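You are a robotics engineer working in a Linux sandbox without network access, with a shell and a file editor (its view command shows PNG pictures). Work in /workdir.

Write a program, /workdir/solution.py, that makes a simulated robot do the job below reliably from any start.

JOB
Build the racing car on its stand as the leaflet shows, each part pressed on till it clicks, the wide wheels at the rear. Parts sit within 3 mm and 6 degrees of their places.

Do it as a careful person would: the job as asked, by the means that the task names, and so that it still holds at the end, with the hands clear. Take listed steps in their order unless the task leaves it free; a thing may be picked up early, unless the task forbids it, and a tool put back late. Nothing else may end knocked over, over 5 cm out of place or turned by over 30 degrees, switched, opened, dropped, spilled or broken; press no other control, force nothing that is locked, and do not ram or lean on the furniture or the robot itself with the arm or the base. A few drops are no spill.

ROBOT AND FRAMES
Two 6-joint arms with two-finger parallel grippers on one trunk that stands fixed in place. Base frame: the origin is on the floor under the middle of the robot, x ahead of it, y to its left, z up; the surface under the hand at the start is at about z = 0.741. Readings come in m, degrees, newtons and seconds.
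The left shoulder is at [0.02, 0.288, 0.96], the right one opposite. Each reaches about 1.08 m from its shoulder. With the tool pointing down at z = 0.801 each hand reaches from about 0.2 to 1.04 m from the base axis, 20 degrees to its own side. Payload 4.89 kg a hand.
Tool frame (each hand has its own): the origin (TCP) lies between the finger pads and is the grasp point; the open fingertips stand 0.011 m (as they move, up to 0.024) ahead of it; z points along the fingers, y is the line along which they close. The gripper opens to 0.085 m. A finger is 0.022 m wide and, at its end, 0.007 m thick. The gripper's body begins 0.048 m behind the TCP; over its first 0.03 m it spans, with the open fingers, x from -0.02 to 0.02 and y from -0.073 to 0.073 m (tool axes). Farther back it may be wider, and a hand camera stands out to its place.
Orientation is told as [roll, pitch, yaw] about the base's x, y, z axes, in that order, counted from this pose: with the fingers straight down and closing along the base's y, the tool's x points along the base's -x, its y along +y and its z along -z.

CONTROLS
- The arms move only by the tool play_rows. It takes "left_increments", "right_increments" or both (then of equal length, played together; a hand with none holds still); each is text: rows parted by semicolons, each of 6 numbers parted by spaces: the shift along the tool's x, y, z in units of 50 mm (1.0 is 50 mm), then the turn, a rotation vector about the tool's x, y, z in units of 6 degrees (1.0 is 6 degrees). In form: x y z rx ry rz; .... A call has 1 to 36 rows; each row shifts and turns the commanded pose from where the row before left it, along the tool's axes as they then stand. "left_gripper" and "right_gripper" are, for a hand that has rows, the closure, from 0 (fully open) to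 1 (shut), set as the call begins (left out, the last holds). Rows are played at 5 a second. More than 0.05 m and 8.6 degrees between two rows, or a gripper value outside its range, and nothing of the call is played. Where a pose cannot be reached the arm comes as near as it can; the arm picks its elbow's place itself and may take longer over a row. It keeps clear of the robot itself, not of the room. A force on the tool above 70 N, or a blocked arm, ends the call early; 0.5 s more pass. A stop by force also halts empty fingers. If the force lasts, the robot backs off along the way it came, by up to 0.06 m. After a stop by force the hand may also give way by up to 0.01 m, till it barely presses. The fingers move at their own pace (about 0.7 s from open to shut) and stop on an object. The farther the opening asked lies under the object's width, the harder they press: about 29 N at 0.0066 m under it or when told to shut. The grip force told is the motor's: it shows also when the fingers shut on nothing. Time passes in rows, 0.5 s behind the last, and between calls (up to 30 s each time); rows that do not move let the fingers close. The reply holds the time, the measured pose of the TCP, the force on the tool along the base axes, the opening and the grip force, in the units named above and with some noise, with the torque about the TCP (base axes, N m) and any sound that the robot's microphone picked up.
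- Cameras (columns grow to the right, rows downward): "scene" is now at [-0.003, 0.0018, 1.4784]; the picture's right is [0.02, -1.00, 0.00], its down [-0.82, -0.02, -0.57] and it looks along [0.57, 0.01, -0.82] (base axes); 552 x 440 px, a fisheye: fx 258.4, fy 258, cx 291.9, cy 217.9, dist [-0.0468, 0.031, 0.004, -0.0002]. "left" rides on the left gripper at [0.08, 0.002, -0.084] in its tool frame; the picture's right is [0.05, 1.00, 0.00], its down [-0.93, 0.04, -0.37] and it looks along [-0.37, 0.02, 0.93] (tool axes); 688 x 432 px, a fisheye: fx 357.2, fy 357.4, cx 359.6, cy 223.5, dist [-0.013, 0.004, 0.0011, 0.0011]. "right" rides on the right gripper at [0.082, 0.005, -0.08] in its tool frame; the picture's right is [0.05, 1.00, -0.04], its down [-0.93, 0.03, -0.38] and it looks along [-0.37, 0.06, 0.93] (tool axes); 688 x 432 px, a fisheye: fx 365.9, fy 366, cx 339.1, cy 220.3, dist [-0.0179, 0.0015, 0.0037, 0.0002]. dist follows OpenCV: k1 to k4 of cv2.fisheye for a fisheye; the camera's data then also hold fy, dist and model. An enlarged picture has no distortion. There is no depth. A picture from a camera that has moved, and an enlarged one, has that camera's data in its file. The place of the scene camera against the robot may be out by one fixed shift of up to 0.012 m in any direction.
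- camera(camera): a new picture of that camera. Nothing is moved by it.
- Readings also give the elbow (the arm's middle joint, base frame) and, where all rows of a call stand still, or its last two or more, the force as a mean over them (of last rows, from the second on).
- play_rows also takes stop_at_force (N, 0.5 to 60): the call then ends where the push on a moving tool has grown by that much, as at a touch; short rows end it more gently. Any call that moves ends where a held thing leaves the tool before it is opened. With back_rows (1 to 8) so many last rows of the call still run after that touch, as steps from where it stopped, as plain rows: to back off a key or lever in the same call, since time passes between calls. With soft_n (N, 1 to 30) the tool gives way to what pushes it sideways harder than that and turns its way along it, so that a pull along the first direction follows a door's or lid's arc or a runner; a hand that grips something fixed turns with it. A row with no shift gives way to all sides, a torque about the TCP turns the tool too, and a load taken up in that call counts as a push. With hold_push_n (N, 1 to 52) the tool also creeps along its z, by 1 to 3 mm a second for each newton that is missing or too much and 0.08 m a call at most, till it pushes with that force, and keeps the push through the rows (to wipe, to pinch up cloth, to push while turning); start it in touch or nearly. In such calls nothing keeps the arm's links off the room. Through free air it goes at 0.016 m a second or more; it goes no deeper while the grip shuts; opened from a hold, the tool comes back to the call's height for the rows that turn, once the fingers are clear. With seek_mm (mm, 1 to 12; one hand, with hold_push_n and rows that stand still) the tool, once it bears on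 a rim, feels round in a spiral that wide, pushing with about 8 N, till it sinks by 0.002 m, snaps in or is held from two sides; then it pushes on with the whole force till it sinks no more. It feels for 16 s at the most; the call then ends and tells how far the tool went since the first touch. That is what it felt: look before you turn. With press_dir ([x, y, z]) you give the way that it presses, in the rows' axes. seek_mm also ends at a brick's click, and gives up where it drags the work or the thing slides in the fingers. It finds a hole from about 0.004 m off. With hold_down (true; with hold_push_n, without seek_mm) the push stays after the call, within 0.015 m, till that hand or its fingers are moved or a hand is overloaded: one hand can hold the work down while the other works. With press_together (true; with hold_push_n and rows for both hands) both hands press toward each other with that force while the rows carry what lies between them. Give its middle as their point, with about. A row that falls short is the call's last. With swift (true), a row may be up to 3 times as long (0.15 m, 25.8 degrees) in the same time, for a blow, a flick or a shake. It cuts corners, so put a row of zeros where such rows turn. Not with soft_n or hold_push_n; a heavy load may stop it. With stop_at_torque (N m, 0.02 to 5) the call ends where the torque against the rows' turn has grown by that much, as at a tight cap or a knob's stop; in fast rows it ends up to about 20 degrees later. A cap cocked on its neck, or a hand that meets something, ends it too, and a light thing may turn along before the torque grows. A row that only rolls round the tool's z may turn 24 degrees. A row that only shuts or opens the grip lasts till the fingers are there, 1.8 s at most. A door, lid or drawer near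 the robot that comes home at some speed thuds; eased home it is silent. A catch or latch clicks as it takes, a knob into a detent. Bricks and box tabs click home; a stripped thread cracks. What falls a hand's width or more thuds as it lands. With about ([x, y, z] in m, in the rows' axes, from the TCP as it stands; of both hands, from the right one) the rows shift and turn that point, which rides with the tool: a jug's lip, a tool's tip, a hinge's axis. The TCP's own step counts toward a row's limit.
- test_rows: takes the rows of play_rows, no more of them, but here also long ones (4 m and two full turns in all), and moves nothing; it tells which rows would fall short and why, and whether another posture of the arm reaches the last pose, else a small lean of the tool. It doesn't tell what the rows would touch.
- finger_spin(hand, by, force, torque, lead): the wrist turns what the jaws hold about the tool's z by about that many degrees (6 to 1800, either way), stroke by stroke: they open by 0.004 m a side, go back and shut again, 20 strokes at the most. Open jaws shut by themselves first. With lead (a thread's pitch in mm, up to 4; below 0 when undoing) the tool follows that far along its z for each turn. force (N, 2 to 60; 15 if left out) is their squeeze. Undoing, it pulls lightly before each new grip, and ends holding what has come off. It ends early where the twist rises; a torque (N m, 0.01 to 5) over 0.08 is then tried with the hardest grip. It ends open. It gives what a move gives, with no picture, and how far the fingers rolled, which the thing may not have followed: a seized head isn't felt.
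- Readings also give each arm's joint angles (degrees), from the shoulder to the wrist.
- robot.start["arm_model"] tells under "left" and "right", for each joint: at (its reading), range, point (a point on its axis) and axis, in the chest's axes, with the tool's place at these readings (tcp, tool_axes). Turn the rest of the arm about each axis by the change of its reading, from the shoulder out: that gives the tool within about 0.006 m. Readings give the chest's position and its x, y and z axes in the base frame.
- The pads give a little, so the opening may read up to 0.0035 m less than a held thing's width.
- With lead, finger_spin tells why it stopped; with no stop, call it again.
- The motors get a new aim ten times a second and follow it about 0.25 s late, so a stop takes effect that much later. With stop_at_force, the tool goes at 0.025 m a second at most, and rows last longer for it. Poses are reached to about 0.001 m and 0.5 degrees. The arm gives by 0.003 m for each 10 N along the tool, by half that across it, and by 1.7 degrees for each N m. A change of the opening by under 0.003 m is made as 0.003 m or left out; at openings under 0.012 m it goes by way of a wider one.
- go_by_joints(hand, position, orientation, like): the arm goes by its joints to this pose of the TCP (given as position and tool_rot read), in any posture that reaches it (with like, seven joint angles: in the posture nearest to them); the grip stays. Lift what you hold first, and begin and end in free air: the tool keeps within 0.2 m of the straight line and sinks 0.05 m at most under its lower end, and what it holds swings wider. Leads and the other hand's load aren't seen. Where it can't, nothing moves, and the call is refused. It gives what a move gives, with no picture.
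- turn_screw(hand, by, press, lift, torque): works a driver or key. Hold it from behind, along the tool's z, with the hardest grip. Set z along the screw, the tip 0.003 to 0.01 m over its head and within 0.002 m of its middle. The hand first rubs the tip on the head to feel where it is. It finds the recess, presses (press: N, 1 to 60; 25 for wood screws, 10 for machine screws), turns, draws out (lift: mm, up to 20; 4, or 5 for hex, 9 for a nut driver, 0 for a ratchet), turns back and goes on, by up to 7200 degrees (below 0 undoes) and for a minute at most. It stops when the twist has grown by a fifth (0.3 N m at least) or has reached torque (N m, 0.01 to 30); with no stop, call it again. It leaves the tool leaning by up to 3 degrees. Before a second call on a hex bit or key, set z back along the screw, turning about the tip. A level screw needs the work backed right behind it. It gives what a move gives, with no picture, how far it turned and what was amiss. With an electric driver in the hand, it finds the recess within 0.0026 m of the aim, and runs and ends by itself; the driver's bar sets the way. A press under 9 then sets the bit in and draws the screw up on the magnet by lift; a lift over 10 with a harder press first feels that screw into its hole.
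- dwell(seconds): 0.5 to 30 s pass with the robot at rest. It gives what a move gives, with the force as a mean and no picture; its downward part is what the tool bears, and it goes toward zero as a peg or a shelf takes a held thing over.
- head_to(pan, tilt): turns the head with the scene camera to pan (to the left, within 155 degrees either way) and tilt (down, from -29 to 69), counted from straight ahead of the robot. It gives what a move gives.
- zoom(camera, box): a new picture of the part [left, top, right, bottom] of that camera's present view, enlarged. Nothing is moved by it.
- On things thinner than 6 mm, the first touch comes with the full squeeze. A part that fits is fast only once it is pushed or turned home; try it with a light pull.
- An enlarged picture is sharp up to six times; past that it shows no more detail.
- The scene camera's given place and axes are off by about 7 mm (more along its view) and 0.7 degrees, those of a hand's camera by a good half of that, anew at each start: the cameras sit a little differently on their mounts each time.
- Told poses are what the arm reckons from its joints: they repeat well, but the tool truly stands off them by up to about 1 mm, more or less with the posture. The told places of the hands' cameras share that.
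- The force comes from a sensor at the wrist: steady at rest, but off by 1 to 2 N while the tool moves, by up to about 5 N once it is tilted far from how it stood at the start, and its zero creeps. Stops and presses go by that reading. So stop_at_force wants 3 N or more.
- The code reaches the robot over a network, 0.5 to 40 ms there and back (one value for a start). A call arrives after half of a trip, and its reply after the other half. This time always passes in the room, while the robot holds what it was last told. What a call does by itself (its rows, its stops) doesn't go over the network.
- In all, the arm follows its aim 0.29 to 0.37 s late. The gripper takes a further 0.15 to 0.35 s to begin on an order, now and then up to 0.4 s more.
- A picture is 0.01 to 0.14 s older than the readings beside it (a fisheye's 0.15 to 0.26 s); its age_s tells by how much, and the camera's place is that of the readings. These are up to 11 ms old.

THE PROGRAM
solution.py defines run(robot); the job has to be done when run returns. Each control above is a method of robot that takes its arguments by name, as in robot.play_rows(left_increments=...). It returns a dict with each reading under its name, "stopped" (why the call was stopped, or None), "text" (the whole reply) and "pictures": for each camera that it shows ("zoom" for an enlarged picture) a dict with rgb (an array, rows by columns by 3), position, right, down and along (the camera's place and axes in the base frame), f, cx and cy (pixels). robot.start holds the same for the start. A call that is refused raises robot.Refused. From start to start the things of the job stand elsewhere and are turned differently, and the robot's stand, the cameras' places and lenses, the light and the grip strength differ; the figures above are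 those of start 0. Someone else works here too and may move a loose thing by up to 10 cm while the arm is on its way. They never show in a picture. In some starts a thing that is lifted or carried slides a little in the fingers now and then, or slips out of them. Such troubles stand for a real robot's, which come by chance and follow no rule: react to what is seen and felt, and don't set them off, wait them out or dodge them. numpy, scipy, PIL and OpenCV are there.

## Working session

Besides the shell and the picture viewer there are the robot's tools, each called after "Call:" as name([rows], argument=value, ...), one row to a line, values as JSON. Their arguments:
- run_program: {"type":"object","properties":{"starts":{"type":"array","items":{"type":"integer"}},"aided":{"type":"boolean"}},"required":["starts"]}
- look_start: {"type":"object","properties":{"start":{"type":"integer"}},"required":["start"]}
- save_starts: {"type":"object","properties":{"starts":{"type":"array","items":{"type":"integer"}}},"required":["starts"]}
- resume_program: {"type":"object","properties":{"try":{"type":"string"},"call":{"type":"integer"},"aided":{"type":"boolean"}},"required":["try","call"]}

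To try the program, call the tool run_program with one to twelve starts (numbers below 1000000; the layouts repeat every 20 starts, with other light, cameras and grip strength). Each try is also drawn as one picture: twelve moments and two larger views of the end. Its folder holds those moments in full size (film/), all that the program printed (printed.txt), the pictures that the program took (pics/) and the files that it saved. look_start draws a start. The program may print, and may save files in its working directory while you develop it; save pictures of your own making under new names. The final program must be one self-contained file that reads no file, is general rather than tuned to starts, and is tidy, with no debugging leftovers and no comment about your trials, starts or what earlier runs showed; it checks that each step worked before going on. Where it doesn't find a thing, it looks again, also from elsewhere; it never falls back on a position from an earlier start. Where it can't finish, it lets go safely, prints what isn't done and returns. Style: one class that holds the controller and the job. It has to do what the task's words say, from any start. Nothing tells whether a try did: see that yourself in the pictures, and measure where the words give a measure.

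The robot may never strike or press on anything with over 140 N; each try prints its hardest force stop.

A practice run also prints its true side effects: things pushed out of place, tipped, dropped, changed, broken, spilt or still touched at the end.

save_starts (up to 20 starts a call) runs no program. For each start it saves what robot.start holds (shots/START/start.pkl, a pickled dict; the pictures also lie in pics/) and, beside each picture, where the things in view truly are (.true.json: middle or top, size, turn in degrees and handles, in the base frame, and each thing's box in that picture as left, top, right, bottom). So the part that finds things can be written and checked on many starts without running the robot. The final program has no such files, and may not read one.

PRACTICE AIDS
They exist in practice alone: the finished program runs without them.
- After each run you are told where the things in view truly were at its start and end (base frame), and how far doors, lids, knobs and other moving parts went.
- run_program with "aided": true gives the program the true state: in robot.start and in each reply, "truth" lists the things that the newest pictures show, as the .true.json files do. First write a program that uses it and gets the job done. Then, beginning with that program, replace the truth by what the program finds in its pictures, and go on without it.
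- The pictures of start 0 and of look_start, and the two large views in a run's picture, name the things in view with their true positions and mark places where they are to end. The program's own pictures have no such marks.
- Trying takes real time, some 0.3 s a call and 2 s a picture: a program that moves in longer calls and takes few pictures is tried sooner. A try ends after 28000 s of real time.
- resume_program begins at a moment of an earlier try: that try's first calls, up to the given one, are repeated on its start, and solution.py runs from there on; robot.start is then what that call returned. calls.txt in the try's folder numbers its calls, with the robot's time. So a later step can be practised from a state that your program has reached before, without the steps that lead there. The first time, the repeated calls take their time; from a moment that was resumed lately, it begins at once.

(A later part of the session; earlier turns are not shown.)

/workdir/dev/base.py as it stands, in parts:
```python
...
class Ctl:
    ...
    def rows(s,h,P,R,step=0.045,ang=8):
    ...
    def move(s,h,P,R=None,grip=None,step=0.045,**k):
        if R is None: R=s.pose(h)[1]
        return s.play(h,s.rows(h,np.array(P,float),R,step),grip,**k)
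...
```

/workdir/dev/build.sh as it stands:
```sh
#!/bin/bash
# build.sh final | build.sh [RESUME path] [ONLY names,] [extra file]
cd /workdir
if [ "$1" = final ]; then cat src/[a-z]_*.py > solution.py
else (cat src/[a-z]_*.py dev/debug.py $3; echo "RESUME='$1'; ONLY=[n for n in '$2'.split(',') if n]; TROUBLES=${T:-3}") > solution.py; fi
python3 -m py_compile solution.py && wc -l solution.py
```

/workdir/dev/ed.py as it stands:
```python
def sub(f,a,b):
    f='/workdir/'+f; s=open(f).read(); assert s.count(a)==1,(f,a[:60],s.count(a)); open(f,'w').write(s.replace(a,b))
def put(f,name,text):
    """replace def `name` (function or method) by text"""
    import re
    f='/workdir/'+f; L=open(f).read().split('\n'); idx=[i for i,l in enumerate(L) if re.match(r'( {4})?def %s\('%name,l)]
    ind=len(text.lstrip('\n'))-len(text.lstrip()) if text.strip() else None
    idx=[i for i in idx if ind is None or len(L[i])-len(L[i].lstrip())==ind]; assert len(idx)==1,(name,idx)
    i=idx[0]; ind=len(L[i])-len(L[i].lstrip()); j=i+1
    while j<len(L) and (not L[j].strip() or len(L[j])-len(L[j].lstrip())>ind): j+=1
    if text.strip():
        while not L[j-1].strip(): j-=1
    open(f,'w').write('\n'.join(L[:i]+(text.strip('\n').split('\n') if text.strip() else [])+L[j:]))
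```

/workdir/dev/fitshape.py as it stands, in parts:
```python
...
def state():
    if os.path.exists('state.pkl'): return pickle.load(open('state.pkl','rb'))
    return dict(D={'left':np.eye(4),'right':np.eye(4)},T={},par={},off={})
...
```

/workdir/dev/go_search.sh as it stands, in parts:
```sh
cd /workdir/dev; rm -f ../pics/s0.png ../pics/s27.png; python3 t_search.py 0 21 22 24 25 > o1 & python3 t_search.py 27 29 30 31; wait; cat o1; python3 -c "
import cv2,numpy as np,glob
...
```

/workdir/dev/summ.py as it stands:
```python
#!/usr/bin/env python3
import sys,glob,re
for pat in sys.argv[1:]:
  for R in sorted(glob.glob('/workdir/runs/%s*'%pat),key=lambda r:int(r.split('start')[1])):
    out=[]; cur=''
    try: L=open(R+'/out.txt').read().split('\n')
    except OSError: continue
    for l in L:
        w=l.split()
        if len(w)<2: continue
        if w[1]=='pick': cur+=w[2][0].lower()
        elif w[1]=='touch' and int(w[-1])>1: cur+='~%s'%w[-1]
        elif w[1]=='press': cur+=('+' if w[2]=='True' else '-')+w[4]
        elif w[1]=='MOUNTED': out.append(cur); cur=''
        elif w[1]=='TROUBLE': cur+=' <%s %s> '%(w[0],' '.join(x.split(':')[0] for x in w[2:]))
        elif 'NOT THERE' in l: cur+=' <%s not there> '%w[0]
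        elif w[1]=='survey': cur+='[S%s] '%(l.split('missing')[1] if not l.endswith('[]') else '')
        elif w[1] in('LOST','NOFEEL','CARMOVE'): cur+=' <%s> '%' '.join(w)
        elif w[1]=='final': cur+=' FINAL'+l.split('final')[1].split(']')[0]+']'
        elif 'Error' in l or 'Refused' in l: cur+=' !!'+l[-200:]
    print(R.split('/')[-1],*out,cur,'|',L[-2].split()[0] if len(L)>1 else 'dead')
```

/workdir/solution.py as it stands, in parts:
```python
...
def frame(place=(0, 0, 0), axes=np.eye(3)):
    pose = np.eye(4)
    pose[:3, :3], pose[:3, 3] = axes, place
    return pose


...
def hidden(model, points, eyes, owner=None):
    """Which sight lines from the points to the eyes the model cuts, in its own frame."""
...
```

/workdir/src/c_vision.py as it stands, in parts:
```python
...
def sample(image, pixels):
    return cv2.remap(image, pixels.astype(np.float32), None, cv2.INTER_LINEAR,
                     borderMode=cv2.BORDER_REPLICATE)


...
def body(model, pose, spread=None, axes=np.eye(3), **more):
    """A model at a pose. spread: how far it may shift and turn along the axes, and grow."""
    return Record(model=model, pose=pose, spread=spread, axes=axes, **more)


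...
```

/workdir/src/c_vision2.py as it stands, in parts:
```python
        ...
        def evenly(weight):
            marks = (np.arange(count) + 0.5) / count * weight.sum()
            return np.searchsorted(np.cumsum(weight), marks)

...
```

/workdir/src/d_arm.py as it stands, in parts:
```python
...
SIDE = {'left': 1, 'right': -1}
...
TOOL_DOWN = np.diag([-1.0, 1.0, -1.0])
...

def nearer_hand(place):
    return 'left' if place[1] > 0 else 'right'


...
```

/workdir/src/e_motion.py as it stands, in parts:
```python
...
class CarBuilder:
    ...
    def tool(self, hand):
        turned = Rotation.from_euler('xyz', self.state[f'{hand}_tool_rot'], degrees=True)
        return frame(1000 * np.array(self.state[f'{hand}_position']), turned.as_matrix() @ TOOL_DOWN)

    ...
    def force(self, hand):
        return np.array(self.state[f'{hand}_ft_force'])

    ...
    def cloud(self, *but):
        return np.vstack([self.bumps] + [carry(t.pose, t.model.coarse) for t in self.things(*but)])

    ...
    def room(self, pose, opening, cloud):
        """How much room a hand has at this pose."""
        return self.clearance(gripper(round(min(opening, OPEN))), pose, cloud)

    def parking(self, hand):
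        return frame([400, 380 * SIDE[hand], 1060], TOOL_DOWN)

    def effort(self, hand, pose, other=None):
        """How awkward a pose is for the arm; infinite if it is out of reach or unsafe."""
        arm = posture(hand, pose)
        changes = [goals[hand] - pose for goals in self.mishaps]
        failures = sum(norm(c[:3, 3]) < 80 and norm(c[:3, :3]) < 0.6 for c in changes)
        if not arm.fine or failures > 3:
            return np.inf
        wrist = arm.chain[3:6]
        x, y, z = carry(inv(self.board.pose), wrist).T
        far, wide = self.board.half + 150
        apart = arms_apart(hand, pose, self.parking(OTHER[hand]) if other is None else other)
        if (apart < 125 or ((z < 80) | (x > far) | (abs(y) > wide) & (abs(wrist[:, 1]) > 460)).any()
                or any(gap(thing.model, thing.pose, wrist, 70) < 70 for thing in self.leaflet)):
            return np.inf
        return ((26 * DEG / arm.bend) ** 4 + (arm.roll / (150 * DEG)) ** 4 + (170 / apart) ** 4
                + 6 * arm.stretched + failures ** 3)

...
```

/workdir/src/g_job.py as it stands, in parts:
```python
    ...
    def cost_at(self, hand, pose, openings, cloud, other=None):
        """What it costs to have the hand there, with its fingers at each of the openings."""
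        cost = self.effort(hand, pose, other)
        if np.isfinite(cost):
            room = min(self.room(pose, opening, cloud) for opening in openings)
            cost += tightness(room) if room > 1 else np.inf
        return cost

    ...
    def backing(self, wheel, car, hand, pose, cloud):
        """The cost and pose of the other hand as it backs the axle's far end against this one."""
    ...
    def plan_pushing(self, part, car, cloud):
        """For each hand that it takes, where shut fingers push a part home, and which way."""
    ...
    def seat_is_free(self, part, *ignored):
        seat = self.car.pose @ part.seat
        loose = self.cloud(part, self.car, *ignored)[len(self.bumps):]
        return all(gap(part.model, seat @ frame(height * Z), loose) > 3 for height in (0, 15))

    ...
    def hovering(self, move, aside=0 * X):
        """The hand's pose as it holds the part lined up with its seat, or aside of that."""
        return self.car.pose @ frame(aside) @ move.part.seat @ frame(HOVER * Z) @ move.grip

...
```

Call:
run_program(starts=[40,41,42,43,44,45,46,47,48,49])

```text
start 40: the program ran to its end; ended at 1417 s after 561 calls; force stops 0; side effects: none; picture: runs/027_start40/film.png
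truly, at the start (base frame, m): racing car chassis middle [0.76, -0.008, 0.78], turned -111.0 degrees; copper radiator middle [0.755, 0.157, 0.758], turned -70.0 degrees; green nose cowl middle [0.918, 0.237, 0.766], turned -92.0 degrees; tan racing seat middle [0.838, 0.307, 0.773], turned -155.0 degrees; black dashboard middle [0.566, 0.197, 0.751], turned -129.0 degrees; silver roll hoop middle [0.704, 0.258, 0.783], turned 52.0 degrees; racing engine middle [0.846, -0.246, 0.769], turned 172.0 degrees; gold intake block middle [0.725, -0.272, 0.764], turned -121.0 degrees; grey gearbox middle [0.804, -0.383, 0.766], turned 155.0 degrees; yellow rear wing middle [0.732, -0.374, 0.768], turned -42.0 degrees; front racing wheel middle [0.642, 0.179, 0.776], turned 96.0 degrees; front racing wheel middle [0.641, 0.069, 0.776], turned 161.0 degrees; rear racing wheel middle [0.629, -0.139, 0.778], turned 97.0 degrees; rear racing wheel middle [0.608, -0.24, 0.778], turned 85.0 degrees; blue project board middle [0.75, -0.038, 0.751], turned -94.0 degrees
truly, at the end (base frame, m): racing car chassis middle [0.761, -0.009, 0.78], turned -110.0 degrees; copper radiator middle [0.797, 0.091, 0.793], turned -110.0 degrees; green nose cowl middle [0.791, 0.075, 0.799], turned -110.0 degrees; tan racing seat middle [0.757, -0.019, 0.807], turned -110.0 degrees; black dashboard middle [0.772, 0.022, 0.802], turned -110.0 degrees; silver roll hoop middle [0.747, -0.047, 0.816], turned -110.0 degrees; racing engine middle [0.737, -0.076, 0.802], turned -110.0 degrees; gold intake block middle [0.737, -0.076, 0.823], turned -110.0 degrees; grey gearbox middle [0.722, -0.116, 0.799], turned -110.0 degrees; yellow rear wing middle [0.72, -0.122, 0.827], turned -110.0 degrees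; front racing wheel middle [0.839, 0.046, 0.792], turned 70.0 degrees; front racing wheel middle [0.736, 0.083, 0.792], turned -110.0 degrees; rear racing wheel middle [0.673, -0.082, 0.792], turned -110.0 degrees; rear racing wheel middle [0.782, -0.121, 0.792], turned 70.0 degrees
The car is built.

start 41: the program ran to its end; ended at 1586 s after 636 calls; force stops 0; side effects: none; picture: runs/027_start41/film.png
truly, at the start (base frame, m): racing car chassis middle [0.685, -0.195, 0.788], turned -101.0 degrees; copper radiator middle [0.911, 0.042, 0.755], turned -79.0 degrees; green nose cowl middle [0.741, 0.147, 0.774], turned -141.0 degrees; tan racing seat middle [0.709, 0.019, 0.782], turned 39.0 degrees; black dashboard middle [0.632, 0.174, 0.771], turned 85.0 degrees; silver roll hoop middle [0.655, 0.07, 0.791], turned 10.0 degrees; racing engine middle [0.793, -0.179, 0.777], turned -84.0 degrees; gold intake block middle [0.691, -0.572, 0.772], turned -132.0 degrees; grey gearbox middle [0.66, -0.52, 0.774], turned -159.0 degrees; yellow rear wing middle [0.628, -0.459, 0.776], turned -9.0 degrees; front racing wheel middle [0.59, 0.021, 0.784], turned 77.0 degrees; front racing wheel middle [0.583, -0.078, 0.784], turned 72.0 degrees; rear racing wheel middle [0.547, -0.28, 0.787], turned 81.0 degrees; rear racing wheel middle [0.531, -0.376, 0.787], turned 81.0 degrees; blue project board middle [0.68, -0.198, 0.759], turned -99.0 degrees
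truly, at the end (base frame, m): racing car chassis middle [0.685, -0.196, 0.788], turned -102.0 degrees; copper radiator middle [0.706, -0.09, 0.802], turned 78.0 degrees; green nose cowl middle [0.703, -0.106, 0.808], turned -101.0 degrees; tan racing seat middle [0.682, -0.206, 0.816], turned -102.0 degrees; black dashboard middle [0.691, -0.163, 0.81], turned -102.0 degrees; silver roll hoop middle [0.676, -0.236, 0.825], turned -102.0 degrees; racing engine middle [0.67, -0.266, 0.811], turned 78.0 degrees; gold intake block middle [0.67, -0.266, 0.833], turned -101.0 degrees; grey gearbox middle [0.661, -0.309, 0.808], turned -102.0 degrees; yellow rear wing middle [0.66, -0.315, 0.836], turned -101.0 degrees; front racing wheel middle [0.755, -0.129, 0.8], turned 78.0 degrees; front racing wheel middle [0.646, -0.106, 0.8], turned -102.0 degrees; rear racing wheel middle [0.607, -0.281, 0.8], turned -102.0 degrees; rear racing wheel middle [0.722, -0.305, 0.8], turned 78.0 degrees; blue lead middle [0.652, 0.522, 0.794]; blue plug middle [0.665, 0.616, 0.798], turned -78.0 degrees
engine: it is no longer where it lay
The car is built.

start 42: the program ran to its end; ended at 1539 s after 585 calls; force stops 0; side effects: none; picture: runs/027_start42/film.png
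truly, at the start (base frame, m): racing car chassis middle [0.685, 0.014, 0.789], turned -171.0 degrees; copper radiator middle [0.73, 0.373, 0.766], turned -102.0 degrees; green nose cowl middle [0.719, 0.203, 0.774], turned -54.0 degrees; tan racing seat middle [0.62, 0.357, 0.782], turned 167.0 degrees; black dashboard middle [0.508, 0.284, 0.771], turned 17.0 degrees; silver roll hoop middle [0.618, 0.284, 0.792], turned 19.0 degrees; racing engine middle [0.808, -0.076, 0.777], turned -111.0 degrees; gold intake block middle [0.796, -0.231, 0.772], turned -133.0 degrees; grey gearbox middle [0.758, -0.338, 0.774], turned 47.0 degrees; yellow rear wing middle [0.935, -0.287, 0.776], turned 59.0 degrees; front racing wheel middle [0.559, 0.221, 0.785], turned 86.0 degrees; front racing wheel middle [0.562, 0.119, 0.785], turned 14.0 degrees; rear racing wheel middle [0.595, -0.09, 0.788], turned 100.0 degrees; rear racing wheel middle [0.604, -0.189, 0.788], turned 101.0 degrees; blue project board middle [0.706, 0.034, 0.758], turned -80.0 degrees; racing car leaflet middle [0.986, 0.117, 0.881], turned -80.0 degrees
truly, at the end (base frame, m): racing car chassis middle [0.687, 0.014, 0.789], turned -171.0 degrees; copper radiator middle [0.799, 0.033, 0.803], turned -171.0 degrees; green nose cowl middle [0.781, 0.03, 0.81], turned -171.0 degrees; tan racing seat middle [0.675, 0.012, 0.818], turned -171.0 degrees; black dashboard middle [0.722, 0.02, 0.812], turned -171.0 degrees; silver roll hoop middle [0.644, 0.007, 0.828], turned 10.0 degrees; racing engine middle [0.612, 0.002, 0.813], turned -171.0 degrees; gold intake block middle [0.612, 0.002, 0.836], turned -171.0 degrees; grey gearbox middle [0.567, -0.006, 0.81], turned -170.0 degrees; yellow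 rear wing middle [0.561, -0.007, 0.84], turned -171.0 degrees; front racing wheel middle [0.779, -0.03, 0.802], turned 9.0 degrees; front racing wheel middle [0.76, 0.086, 0.802], turned -171.0 degrees; rear racing wheel middle [0.573, 0.058, 0.802], turned -171.0 degrees; rear racing wheel middle [0.594, -0.064, 0.802], turned 9.0 degrees; blue lead middle [0.387, 0.705, 0.786]
nose: the hand met something
The car is built.

start 43: the program ran to its end; ended at 1537 s after 602 calls; force stops 0; side effects: none; picture: runs/027_start43/film.png
truly, at the start (base frame, m): racing car chassis middle [0.618, -0.026, 0.771], turned 95.0 degrees; copper radiator middle [0.601, 0.37, 0.749], turned 95.0 degrees; green nose cowl middle [0.669, 0.295, 0.756], turned -105.0 degrees; tan racing seat middle [0.696, 0.386, 0.764], turned -98.0 degrees; black dashboard middle [0.501, 0.407, 0.753], turned -49.0 degrees; silver roll hoop middle [0.574, 0.342, 0.774], turned 23.0 degrees; racing engine middle [0.741, 0.034, 0.76], turned -75.0 degrees; gold intake block middle [0.607, -0.289, 0.754], turned 22.0 degrees; grey gearbox middle [0.777, -0.223, 0.756], turned 174.0 degrees; yellow rear wing middle [0.779, -0.311, 0.759], turned 167.0 degrees; front racing wheel middle [0.503, 0.25, 0.767], turned 180.0 degrees; front racing wheel middle [0.507, 0.159, 0.767], turned -162.0 degrees; rear racing wheel middle [0.521, -0.047, 0.769], turned 88.0 degrees; rear racing wheel middle [0.516, -0.145, 0.769], turned 91.0 degrees; blue project board middle [0.631, 0.059, 0.741], turned -89.0 degrees; racing car leaflet middle [0.923, 0.06, 0.864], turned -89.0 degrees
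truly, at the end (base frame, m): racing car chassis middle [0.617, -0.027, 0.771], turned 96.0 degrees; copper radiator middle [0.629, -0.135, 0.784], turned -84.0 degrees; green nose cowl middle [0.627, -0.118, 0.791], turned 96.0 degrees; tan racing seat middle [0.616, -0.017, 0.798], turned 96.0 degrees; black dashboard middle [0.621, -0.061, 0.793], turned 96.0 degrees; silver roll hoop middle [0.613, 0.014, 0.808], turned -84.0 degrees; racing engine middle [0.609, 0.045, 0.794], turned -84.0 degrees; gold intake block middle [0.609, 0.045, 0.815], turned 97.0 degrees; grey gearbox middle [0.605, 0.088, 0.791], turned 96.0 degrees; yellow rear wing middle [0.604, 0.094, 0.819], turned 96.0 degrees; front racing wheel middle [0.57, -0.113, 0.783], turned -84.0 degrees; front racing wheel middle [0.681, -0.101, 0.783], turned 96.0 degrees; rear racing wheel middle [0.665, 0.078, 0.783], turned 96.0 degrees; rear racing wheel middle [0.548, 0.066, 0.783], turned -84.0 degrees
The car is built.

start 44: the program ran to its end; ended at 1517 s after 606 calls; force stops 0; side effects: none; picture: runs/027_start44/film.png
truly, at the start (base frame, m): racing car chassis middle [0.762, -0.154, 0.772], turned 66.0 degrees; copper radiator middle [0.804, 0.093, 0.749], turned -167.0 degrees; green nose cowl middle [0.836, 0.204, 0.757], turned -123.0 degrees; tan racing seat middle [0.902, 0.15, 0.765], turned -90.0 degrees; black dashboard middle [0.596, 0.108, 0.742], turned 13.0 degrees; silver roll hoop middle [0.752, 0.194, 0.775], turned -135.0 degrees; racing engine middle [0.803, -0.347, 0.761], turned -85.0 degrees; gold intake block middle [0.751, -0.444, 0.755], turned 157.0 degrees; grey gearbox middle [0.633, -0.357, 0.757], turned 46.0 degrees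; yellow rear wing middle [0.829, -0.443, 0.76], turned 152.0 degrees; front racing wheel middle [0.68, 0.118, 0.768], turned -35.0 degrees; front racing wheel middle [0.664, 0.013, 0.768], turned 78.0 degrees; rear racing wheel middle [0.597, -0.197, 0.771], turned 77.0 degrees; rear racing wheel middle [0.573, -0.297, 0.771], turned 77.0 degrees; blue project board middle [0.742, -0.12, 0.741], turned -103.0 degrees
truly, at the end (base frame, m): racing car chassis middle [0.766, -0.159, 0.772], turned 66.0 degrees; copper radiator middle [0.719, -0.262, 0.786], turned -114.0 degrees; green nose cowl middle [0.726, -0.246, 0.793], turned 66.0 degrees; tan racing seat middle [0.77, -0.149, 0.801], turned 65.0 degrees; black dashboard middle [0.751, -0.191, 0.795], turned 65.0 degrees; silver roll hoop middle [0.783, -0.12, 0.811], turned -114.0 degrees; racing engine middle [0.797, -0.09, 0.796], turned 66.0 degrees; gold intake block middle [0.797, -0.09, 0.819], turned -114.0 degrees; grey gearbox middle [0.816, -0.049, 0.793], turned 66.0 degrees; yellow rear wing middle [0.818, -0.043, 0.823], turned 65.0 degrees; front racing wheel middle [0.678, -0.211, 0.785], turned -114.0 degrees; front racing wheel middle [0.784, -0.259, 0.785], turned 66.0 degrees; rear racing wheel middle [0.865, -0.09, 0.785], turned 66.0 degrees; rear racing wheel middle [0.753, -0.039, 0.785], turned -114.0 degrees
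wing: it slipped out of the fingers
The car is built.

start 45: the program ran to its end; ended at 1484 s after 590 calls; force stops 0; side effects: none; picture: runs/027_start45/film.png
truly, at the start (base frame, m): racing car chassis middle [0.741, -0.093, 0.781], turned -117.0 degrees; copper radiator middle [0.862, 0.184, 0.759], turned 54.0 degrees; green nose cowl middle [0.911, 0.092, 0.766], turned 78.0 degrees; tan racing seat middle [0.792, 0.149, 0.774], turned -27.0 degrees; black dashboard middle [0.608, -0.087, 0.763], turned -22.0 degrees; silver roll hoop middle [0.731, 0.209, 0.784], turned -46.0 degrees; racing engine middle [0.805, -0.258, 0.77], turned 18.0 degrees; gold intake block middle [0.752, -0.348, 0.764], turned -116.0 degrees; grey gearbox middle [0.698, -0.274, 0.766], turned -79.0 degrees; yellow rear wing middle [0.802, -0.495, 0.769], turned -138.0 degrees; front racing wheel middle [0.65, 0.129, 0.777], turned 80.0 degrees; front racing wheel middle [0.632, 0.031, 0.777], turned 80.0 degrees; rear racing wheel middle [0.59, -0.175, 0.78], turned 80.0 degrees; rear racing wheel middle [0.572, -0.274, 0.78], turned 80.0 degrees; blue project board middle [0.73, -0.094, 0.751], turned -100.0 degrees
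truly, at the end (base frame, m): racing car chassis middle [0.74, -0.094, 0.781], turned -116.0 degrees; copper radiator middle [0.79, 0.008, 0.796], turned -116.0 degrees; green nose cowl middle [0.782, -0.008, 0.802], turned -116.0 degrees; tan racing seat middle [0.735, -0.104, 0.81], turned -116.0 degrees; black dashboard middle [0.755, -0.062, 0.805], turned -116.0 degrees; silver roll hoop middle [0.72, -0.132, 0.82], turned -118.0 degrees; racing engine middle [0.706, -0.161, 0.806], turned 63.0 degrees; gold intake block middle [0.706, -0.161, 0.828], turned -116.0 degrees; grey gearbox middle [0.686, -0.202, 0.802], turned -116.0 degrees; yellow rear wing middle [0.683, -0.208, 0.832], turned -117.0 degrees; front racing wheel middle [0.829, -0.045, 0.794], turned 64.0 degrees; front racing wheel middle [0.725, 0.007, 0.794], turned -116.0 degrees; rear racing wheel middle [0.638, -0.159, 0.794], turned -116.0 degrees; rear racing wheel middle [0.748, -0.214, 0.794], turned 64.0 degrees
nose: it slipped out of the fingers
The car is built.

start 46: the program ran to its end; ended at 1682 s after 697 calls; force stops 0; side effects: none; picture: runs/027_start46/film.png
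truly, at the start (base frame, m): racing car chassis middle [0.774, -0.169, 0.783], turned -113.0 degrees; copper radiator middle [0.915, 0.17, 0.761], turned -82.0 degrees; green nose cowl middle [0.866, 0.035, 0.769], turned 12.0 degrees; tan racing seat middle [0.822, 0.172, 0.776], turned 129.0 degrees; black dashboard middle [0.703, 0.126, 0.765], turned -174.0 degrees; silver roll hoop middle [0.75, 0.096, 0.786], turned -111.0 degrees; racing engine middle [0.86, -0.307, 0.772], turned 9.0 degrees; gold intake block middle [0.859, -0.537, 0.767], turned -171.0 degrees; grey gearbox middle [0.816, -0.407, 0.768], turned 28.0 degrees; yellow rear wing middle [0.709, -0.501, 0.771], turned 86.0 degrees; front racing wheel middle [0.68, 0.053, 0.779], turned 83.0 degrees; front racing wheel middle [0.662, -0.047, 0.779], turned -88.0 degrees; rear racing wheel middle [0.627, -0.259, 0.782], turned 80.0 degrees; rear racing wheel middle [0.616, -0.36, 0.782], turned 81.0 degrees
truly, at the end (base frame, m): racing car chassis middle [0.772, -0.17, 0.783], turned -113.0 degrees; copper radiator middle [0.817, -0.066, 0.798], turned -113.0 degrees; green nose cowl middle [0.81, -0.083, 0.804], turned -113.0 degrees; tan racing seat middle [0.768, -0.18, 0.812], turned -114.0 degrees; black dashboard middle [0.786, -0.137, 0.806], turned -114.0 degrees; silver roll hoop middle [0.756, -0.209, 0.822], turned -114.0 degrees; racing engine middle [0.743, -0.239, 0.807], turned 67.0 degrees; gold intake block middle [0.743, -0.239, 0.83], turned -113.0 degrees; grey gearbox middle [0.725, -0.28, 0.804], turned -113.0 degrees; yellow rear wing middle [0.722, -0.286, 0.834], turned -113.0 degrees; front racing wheel middle [0.859, -0.116, 0.796], turned 67.0 degrees; front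 racing wheel middle [0.752, -0.071, 0.796], turned -113.0 degrees; rear racing wheel middle [0.675, -0.241, 0.796], turned -113.0 degrees; rear racing wheel middle [0.788, -0.289, 0.796], turned 67.0 degrees
The car is built.

start 47: the program ran to its end; ended at 1475 s after 602 calls; force stops 0; side effects: none; picture: runs/027_start47/film.png
truly, at the start (base frame, m): racing car chassis middle [0.728, 0.014, 0.779], turned 46.0 degrees; copper radiator middle [0.732, 0.175, 0.759], turned 72.0 degrees; green nose cowl middle [0.748, 0.277, 0.765], turned -42.0 degrees; tan racing seat middle [0.869, 0.225, 0.773], turned 123.0 degrees; black dashboard middle [0.498, -0.104, 0.757], turned 178.0 degrees; silver roll hoop middle [0.631, 0.233, 0.782], turned 32.0 degrees; racing engine middle [0.791, -0.223, 0.768], turned 124.0 degrees; gold intake block middle [0.829, -0.389, 0.763], turned -60.0 degrees; grey gearbox middle [0.695, -0.192, 0.765], turned 77.0 degrees; yellow rear wing middle [0.663, -0.249, 0.767], turned 101.0 degrees; front racing wheel middle [0.58, 0.182, 0.775], turned -15.0 degrees; front racing wheel middle [0.563, 0.075, 0.775], turned -159.0 degrees; rear racing wheel middle [0.565, -0.131, 0.778], turned 95.0 degrees; rear racing wheel middle [0.556, -0.23, 0.778], turned 88.0 degrees; blue project board middle [0.689, -0.031, 0.749], turned -92.0 degrees; racing car leaflet middle [0.973, -0.041, 0.873], turned -92.0 degrees
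truly, at the end (base frame, m): racing car chassis middle [0.73, 0.014, 0.779], turned 45.0 degrees; copper radiator middle [0.652, -0.065, 0.793], turned 45.0 degrees; green nose cowl middle [0.665, -0.052, 0.8], turned 46.0 degrees; tan racing seat middle [0.738, 0.022, 0.807], turned 46.0 degrees; black dashboard middle [0.706, -0.011, 0.802], turned 45.0 degrees; silver roll hoop middle [0.759, 0.043, 0.817], turned 45.0 degrees; racing engine middle [0.781, 0.066, 0.803], turned -135.0 degrees; gold intake block middle [0.781, 0.066, 0.825], turned 45.0 degrees; grey gearbox middle [0.813, 0.098, 0.8], turned 45.0 degrees; yellow rear wing middle [0.817, 0.102, 0.829], turned 45.0 degrees; front racing wheel middle [0.632, -0.004, 0.792], turned -135.0 degrees; front racing wheel middle [0.713, -0.084, 0.792], turned 45.0 degrees; rear racing wheel middle [0.844, 0.044, 0.792], turned 45.0 degrees; rear racing wheel middle [0.758, 0.128, 0.792], turned -135.0 degrees
The car is built.

start 48: the program ran to its end; ended at 1517 s after 601 calls; force stops 0; side effects: none; picture: runs/027_start48/film.png
truly, at the start (base frame, m): racing car chassis middle [0.706, -0.134, 0.778], turned -102.0 degrees; copper radiator middle [0.711, 0.101, 0.755], turned -159.0 degrees; green nose cowl middle [0.849, 0.168, 0.763], turned -39.0 degrees; tan racing seat middle [0.734, 0.222, 0.771], turned 135.0 degrees; black dashboard middle [0.6, 0.161, 0.76], turned 25.0 degrees; silver roll hoop middle [0.66, 0.141, 0.781], turned 161.0 degrees; racing engine middle [0.804, -0.253, 0.767], turned 107.0 degrees; gold intake block middle [0.713, -0.52, 0.761], turned 140.0 degrees; grey gearbox middle [0.864, -0.417, 0.751], turned -18.0 degrees; yellow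 rear wing middle [0.714, -0.456, 0.766], turned -59.0 degrees; front racing wheel middle [0.602, 0.087, 0.774], turned -82.0 degrees; front racing wheel middle [0.594, -0.014, 0.774], turned 85.0 degrees; rear racing wheel middle [0.572, -0.233, 0.777], turned 84.0 degrees; rear racing wheel middle [0.562, -0.336, 0.777], turned 84.0 degrees; blue project board middle [0.701, -0.136, 0.747], turned -96.0 degrees
truly, at the end (base frame, m): racing car chassis middle [0.705, -0.135, 0.778], turned -103.0 degrees; copper radiator middle [0.73, -0.024, 0.793], turned 77.0 degrees; green nose cowl middle [0.726, -0.041, 0.799], turned -103.0 degrees; tan racing seat middle [0.702, -0.146, 0.807], turned -104.0 degrees; black dashboard middle [0.713, -0.1, 0.802], turned -103.0 degrees; silver roll hoop middle [0.695, -0.177, 0.817], turned 77.0 degrees; racing engine middle [0.688, -0.209, 0.803], turned -103.0 degrees; gold intake block middle [0.688, -0.209, 0.825], turned -103.0 degrees; grey gearbox middle [0.677, -0.254, 0.799], turned -103.0 degrees; yellow rear wing middle [0.676, -0.26, 0.829], turned -103.0 degrees; front racing wheel middle [0.781, -0.066, 0.791], turned 77.0 degrees; front racing wheel middle [0.666, -0.039, 0.791], turned -103.0 degrees; rear racing wheel middle [0.62, -0.223, 0.791], turned -103.0 degrees; rear racing wheel middle [0.742, -0.251, 0.791], turned 77.0 degrees; blue lead middle [0.635, 0.575, 0.756]
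The car is built.

start 49: the program ran to its end; ended at 1601 s after 665 calls; force stops 0; side effects: none; picture: runs/027_start49/film.png
truly, at the start (base frame, m): racing car chassis middle [0.811, -0.16, 0.771], turned -103.0 degrees; copper radiator middle [0.827, 0.13, 0.75], turned -119.0 degrees; green nose cowl middle [0.858, 0.019, 0.757], turned 162.0 degrees; tan racing seat middle [0.971, 0.094, 0.765], turned 24.0 degrees; black dashboard middle [0.679, 0.209, 0.754], turned -31.0 degrees; silver roll hoop middle [0.757, 0.099, 0.774], turned 162.0 degrees; racing engine middle [0.905, -0.215, 0.76], turned -19.0 degrees; gold intake block middle [0.874, -0.453, 0.755], turned 13.0 degrees; grey gearbox middle [0.748, -0.358, 0.757], turned 3.0 degrees; yellow rear wing middle [0.832, -0.568, 0.76], turned -34.0 degrees; front racing wheel middle [0.685, 0.063, 0.767], turned 79.0 degrees; front racing wheel middle [0.667, -0.04, 0.767], turned 13.0 degrees; rear racing wheel middle [0.655, -0.251, 0.77], turned 83.0 degrees; rear racing wheel middle [0.647, -0.353, 0.77], turned 80.0 degrees; blue project board middle [0.786, -0.159, 0.742], turned -96.0 degrees
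truly, at the end (base frame, m): racing car chassis middle [0.812, -0.162, 0.771], turned -103.0 degrees; copper radiator middle [0.836, -0.058, 0.785], turned -102.0 degrees; green nose cowl middle [0.832, -0.075, 0.791], turned -103.0 degrees; tan racing seat middle [0.81, -0.172, 0.798], turned -103.0 degrees; black dashboard middle [0.819, -0.129, 0.793], turned -103.0 degrees; silver roll hoop middle [0.803, -0.201, 0.807], turned -104.0 degrees; racing engine middle [0.797, -0.231, 0.794], turned 77.0 degrees; gold intake block middle [0.797, -0.231, 0.815], turned 77.0 degrees; grey gearbox middle [0.787, -0.273, 0.791], turned -103.0 degrees; yellow rear wing middle [0.786, -0.278, 0.819], turned -101.0 degrees; front racing wheel middle [0.883, -0.097, 0.783], turned 77.0 degrees; front racing wheel middle [0.776, -0.073, 0.783], turned -103.0 degrees; rear racing wheel middle [0.734, -0.244, 0.783], turned -103.0 degrees; rear racing wheel middle [0.847, -0.27, 0.783], turned 77.0 degrees; blue lead middle [0.67, 0.571, 0.783]
The car is built.
```

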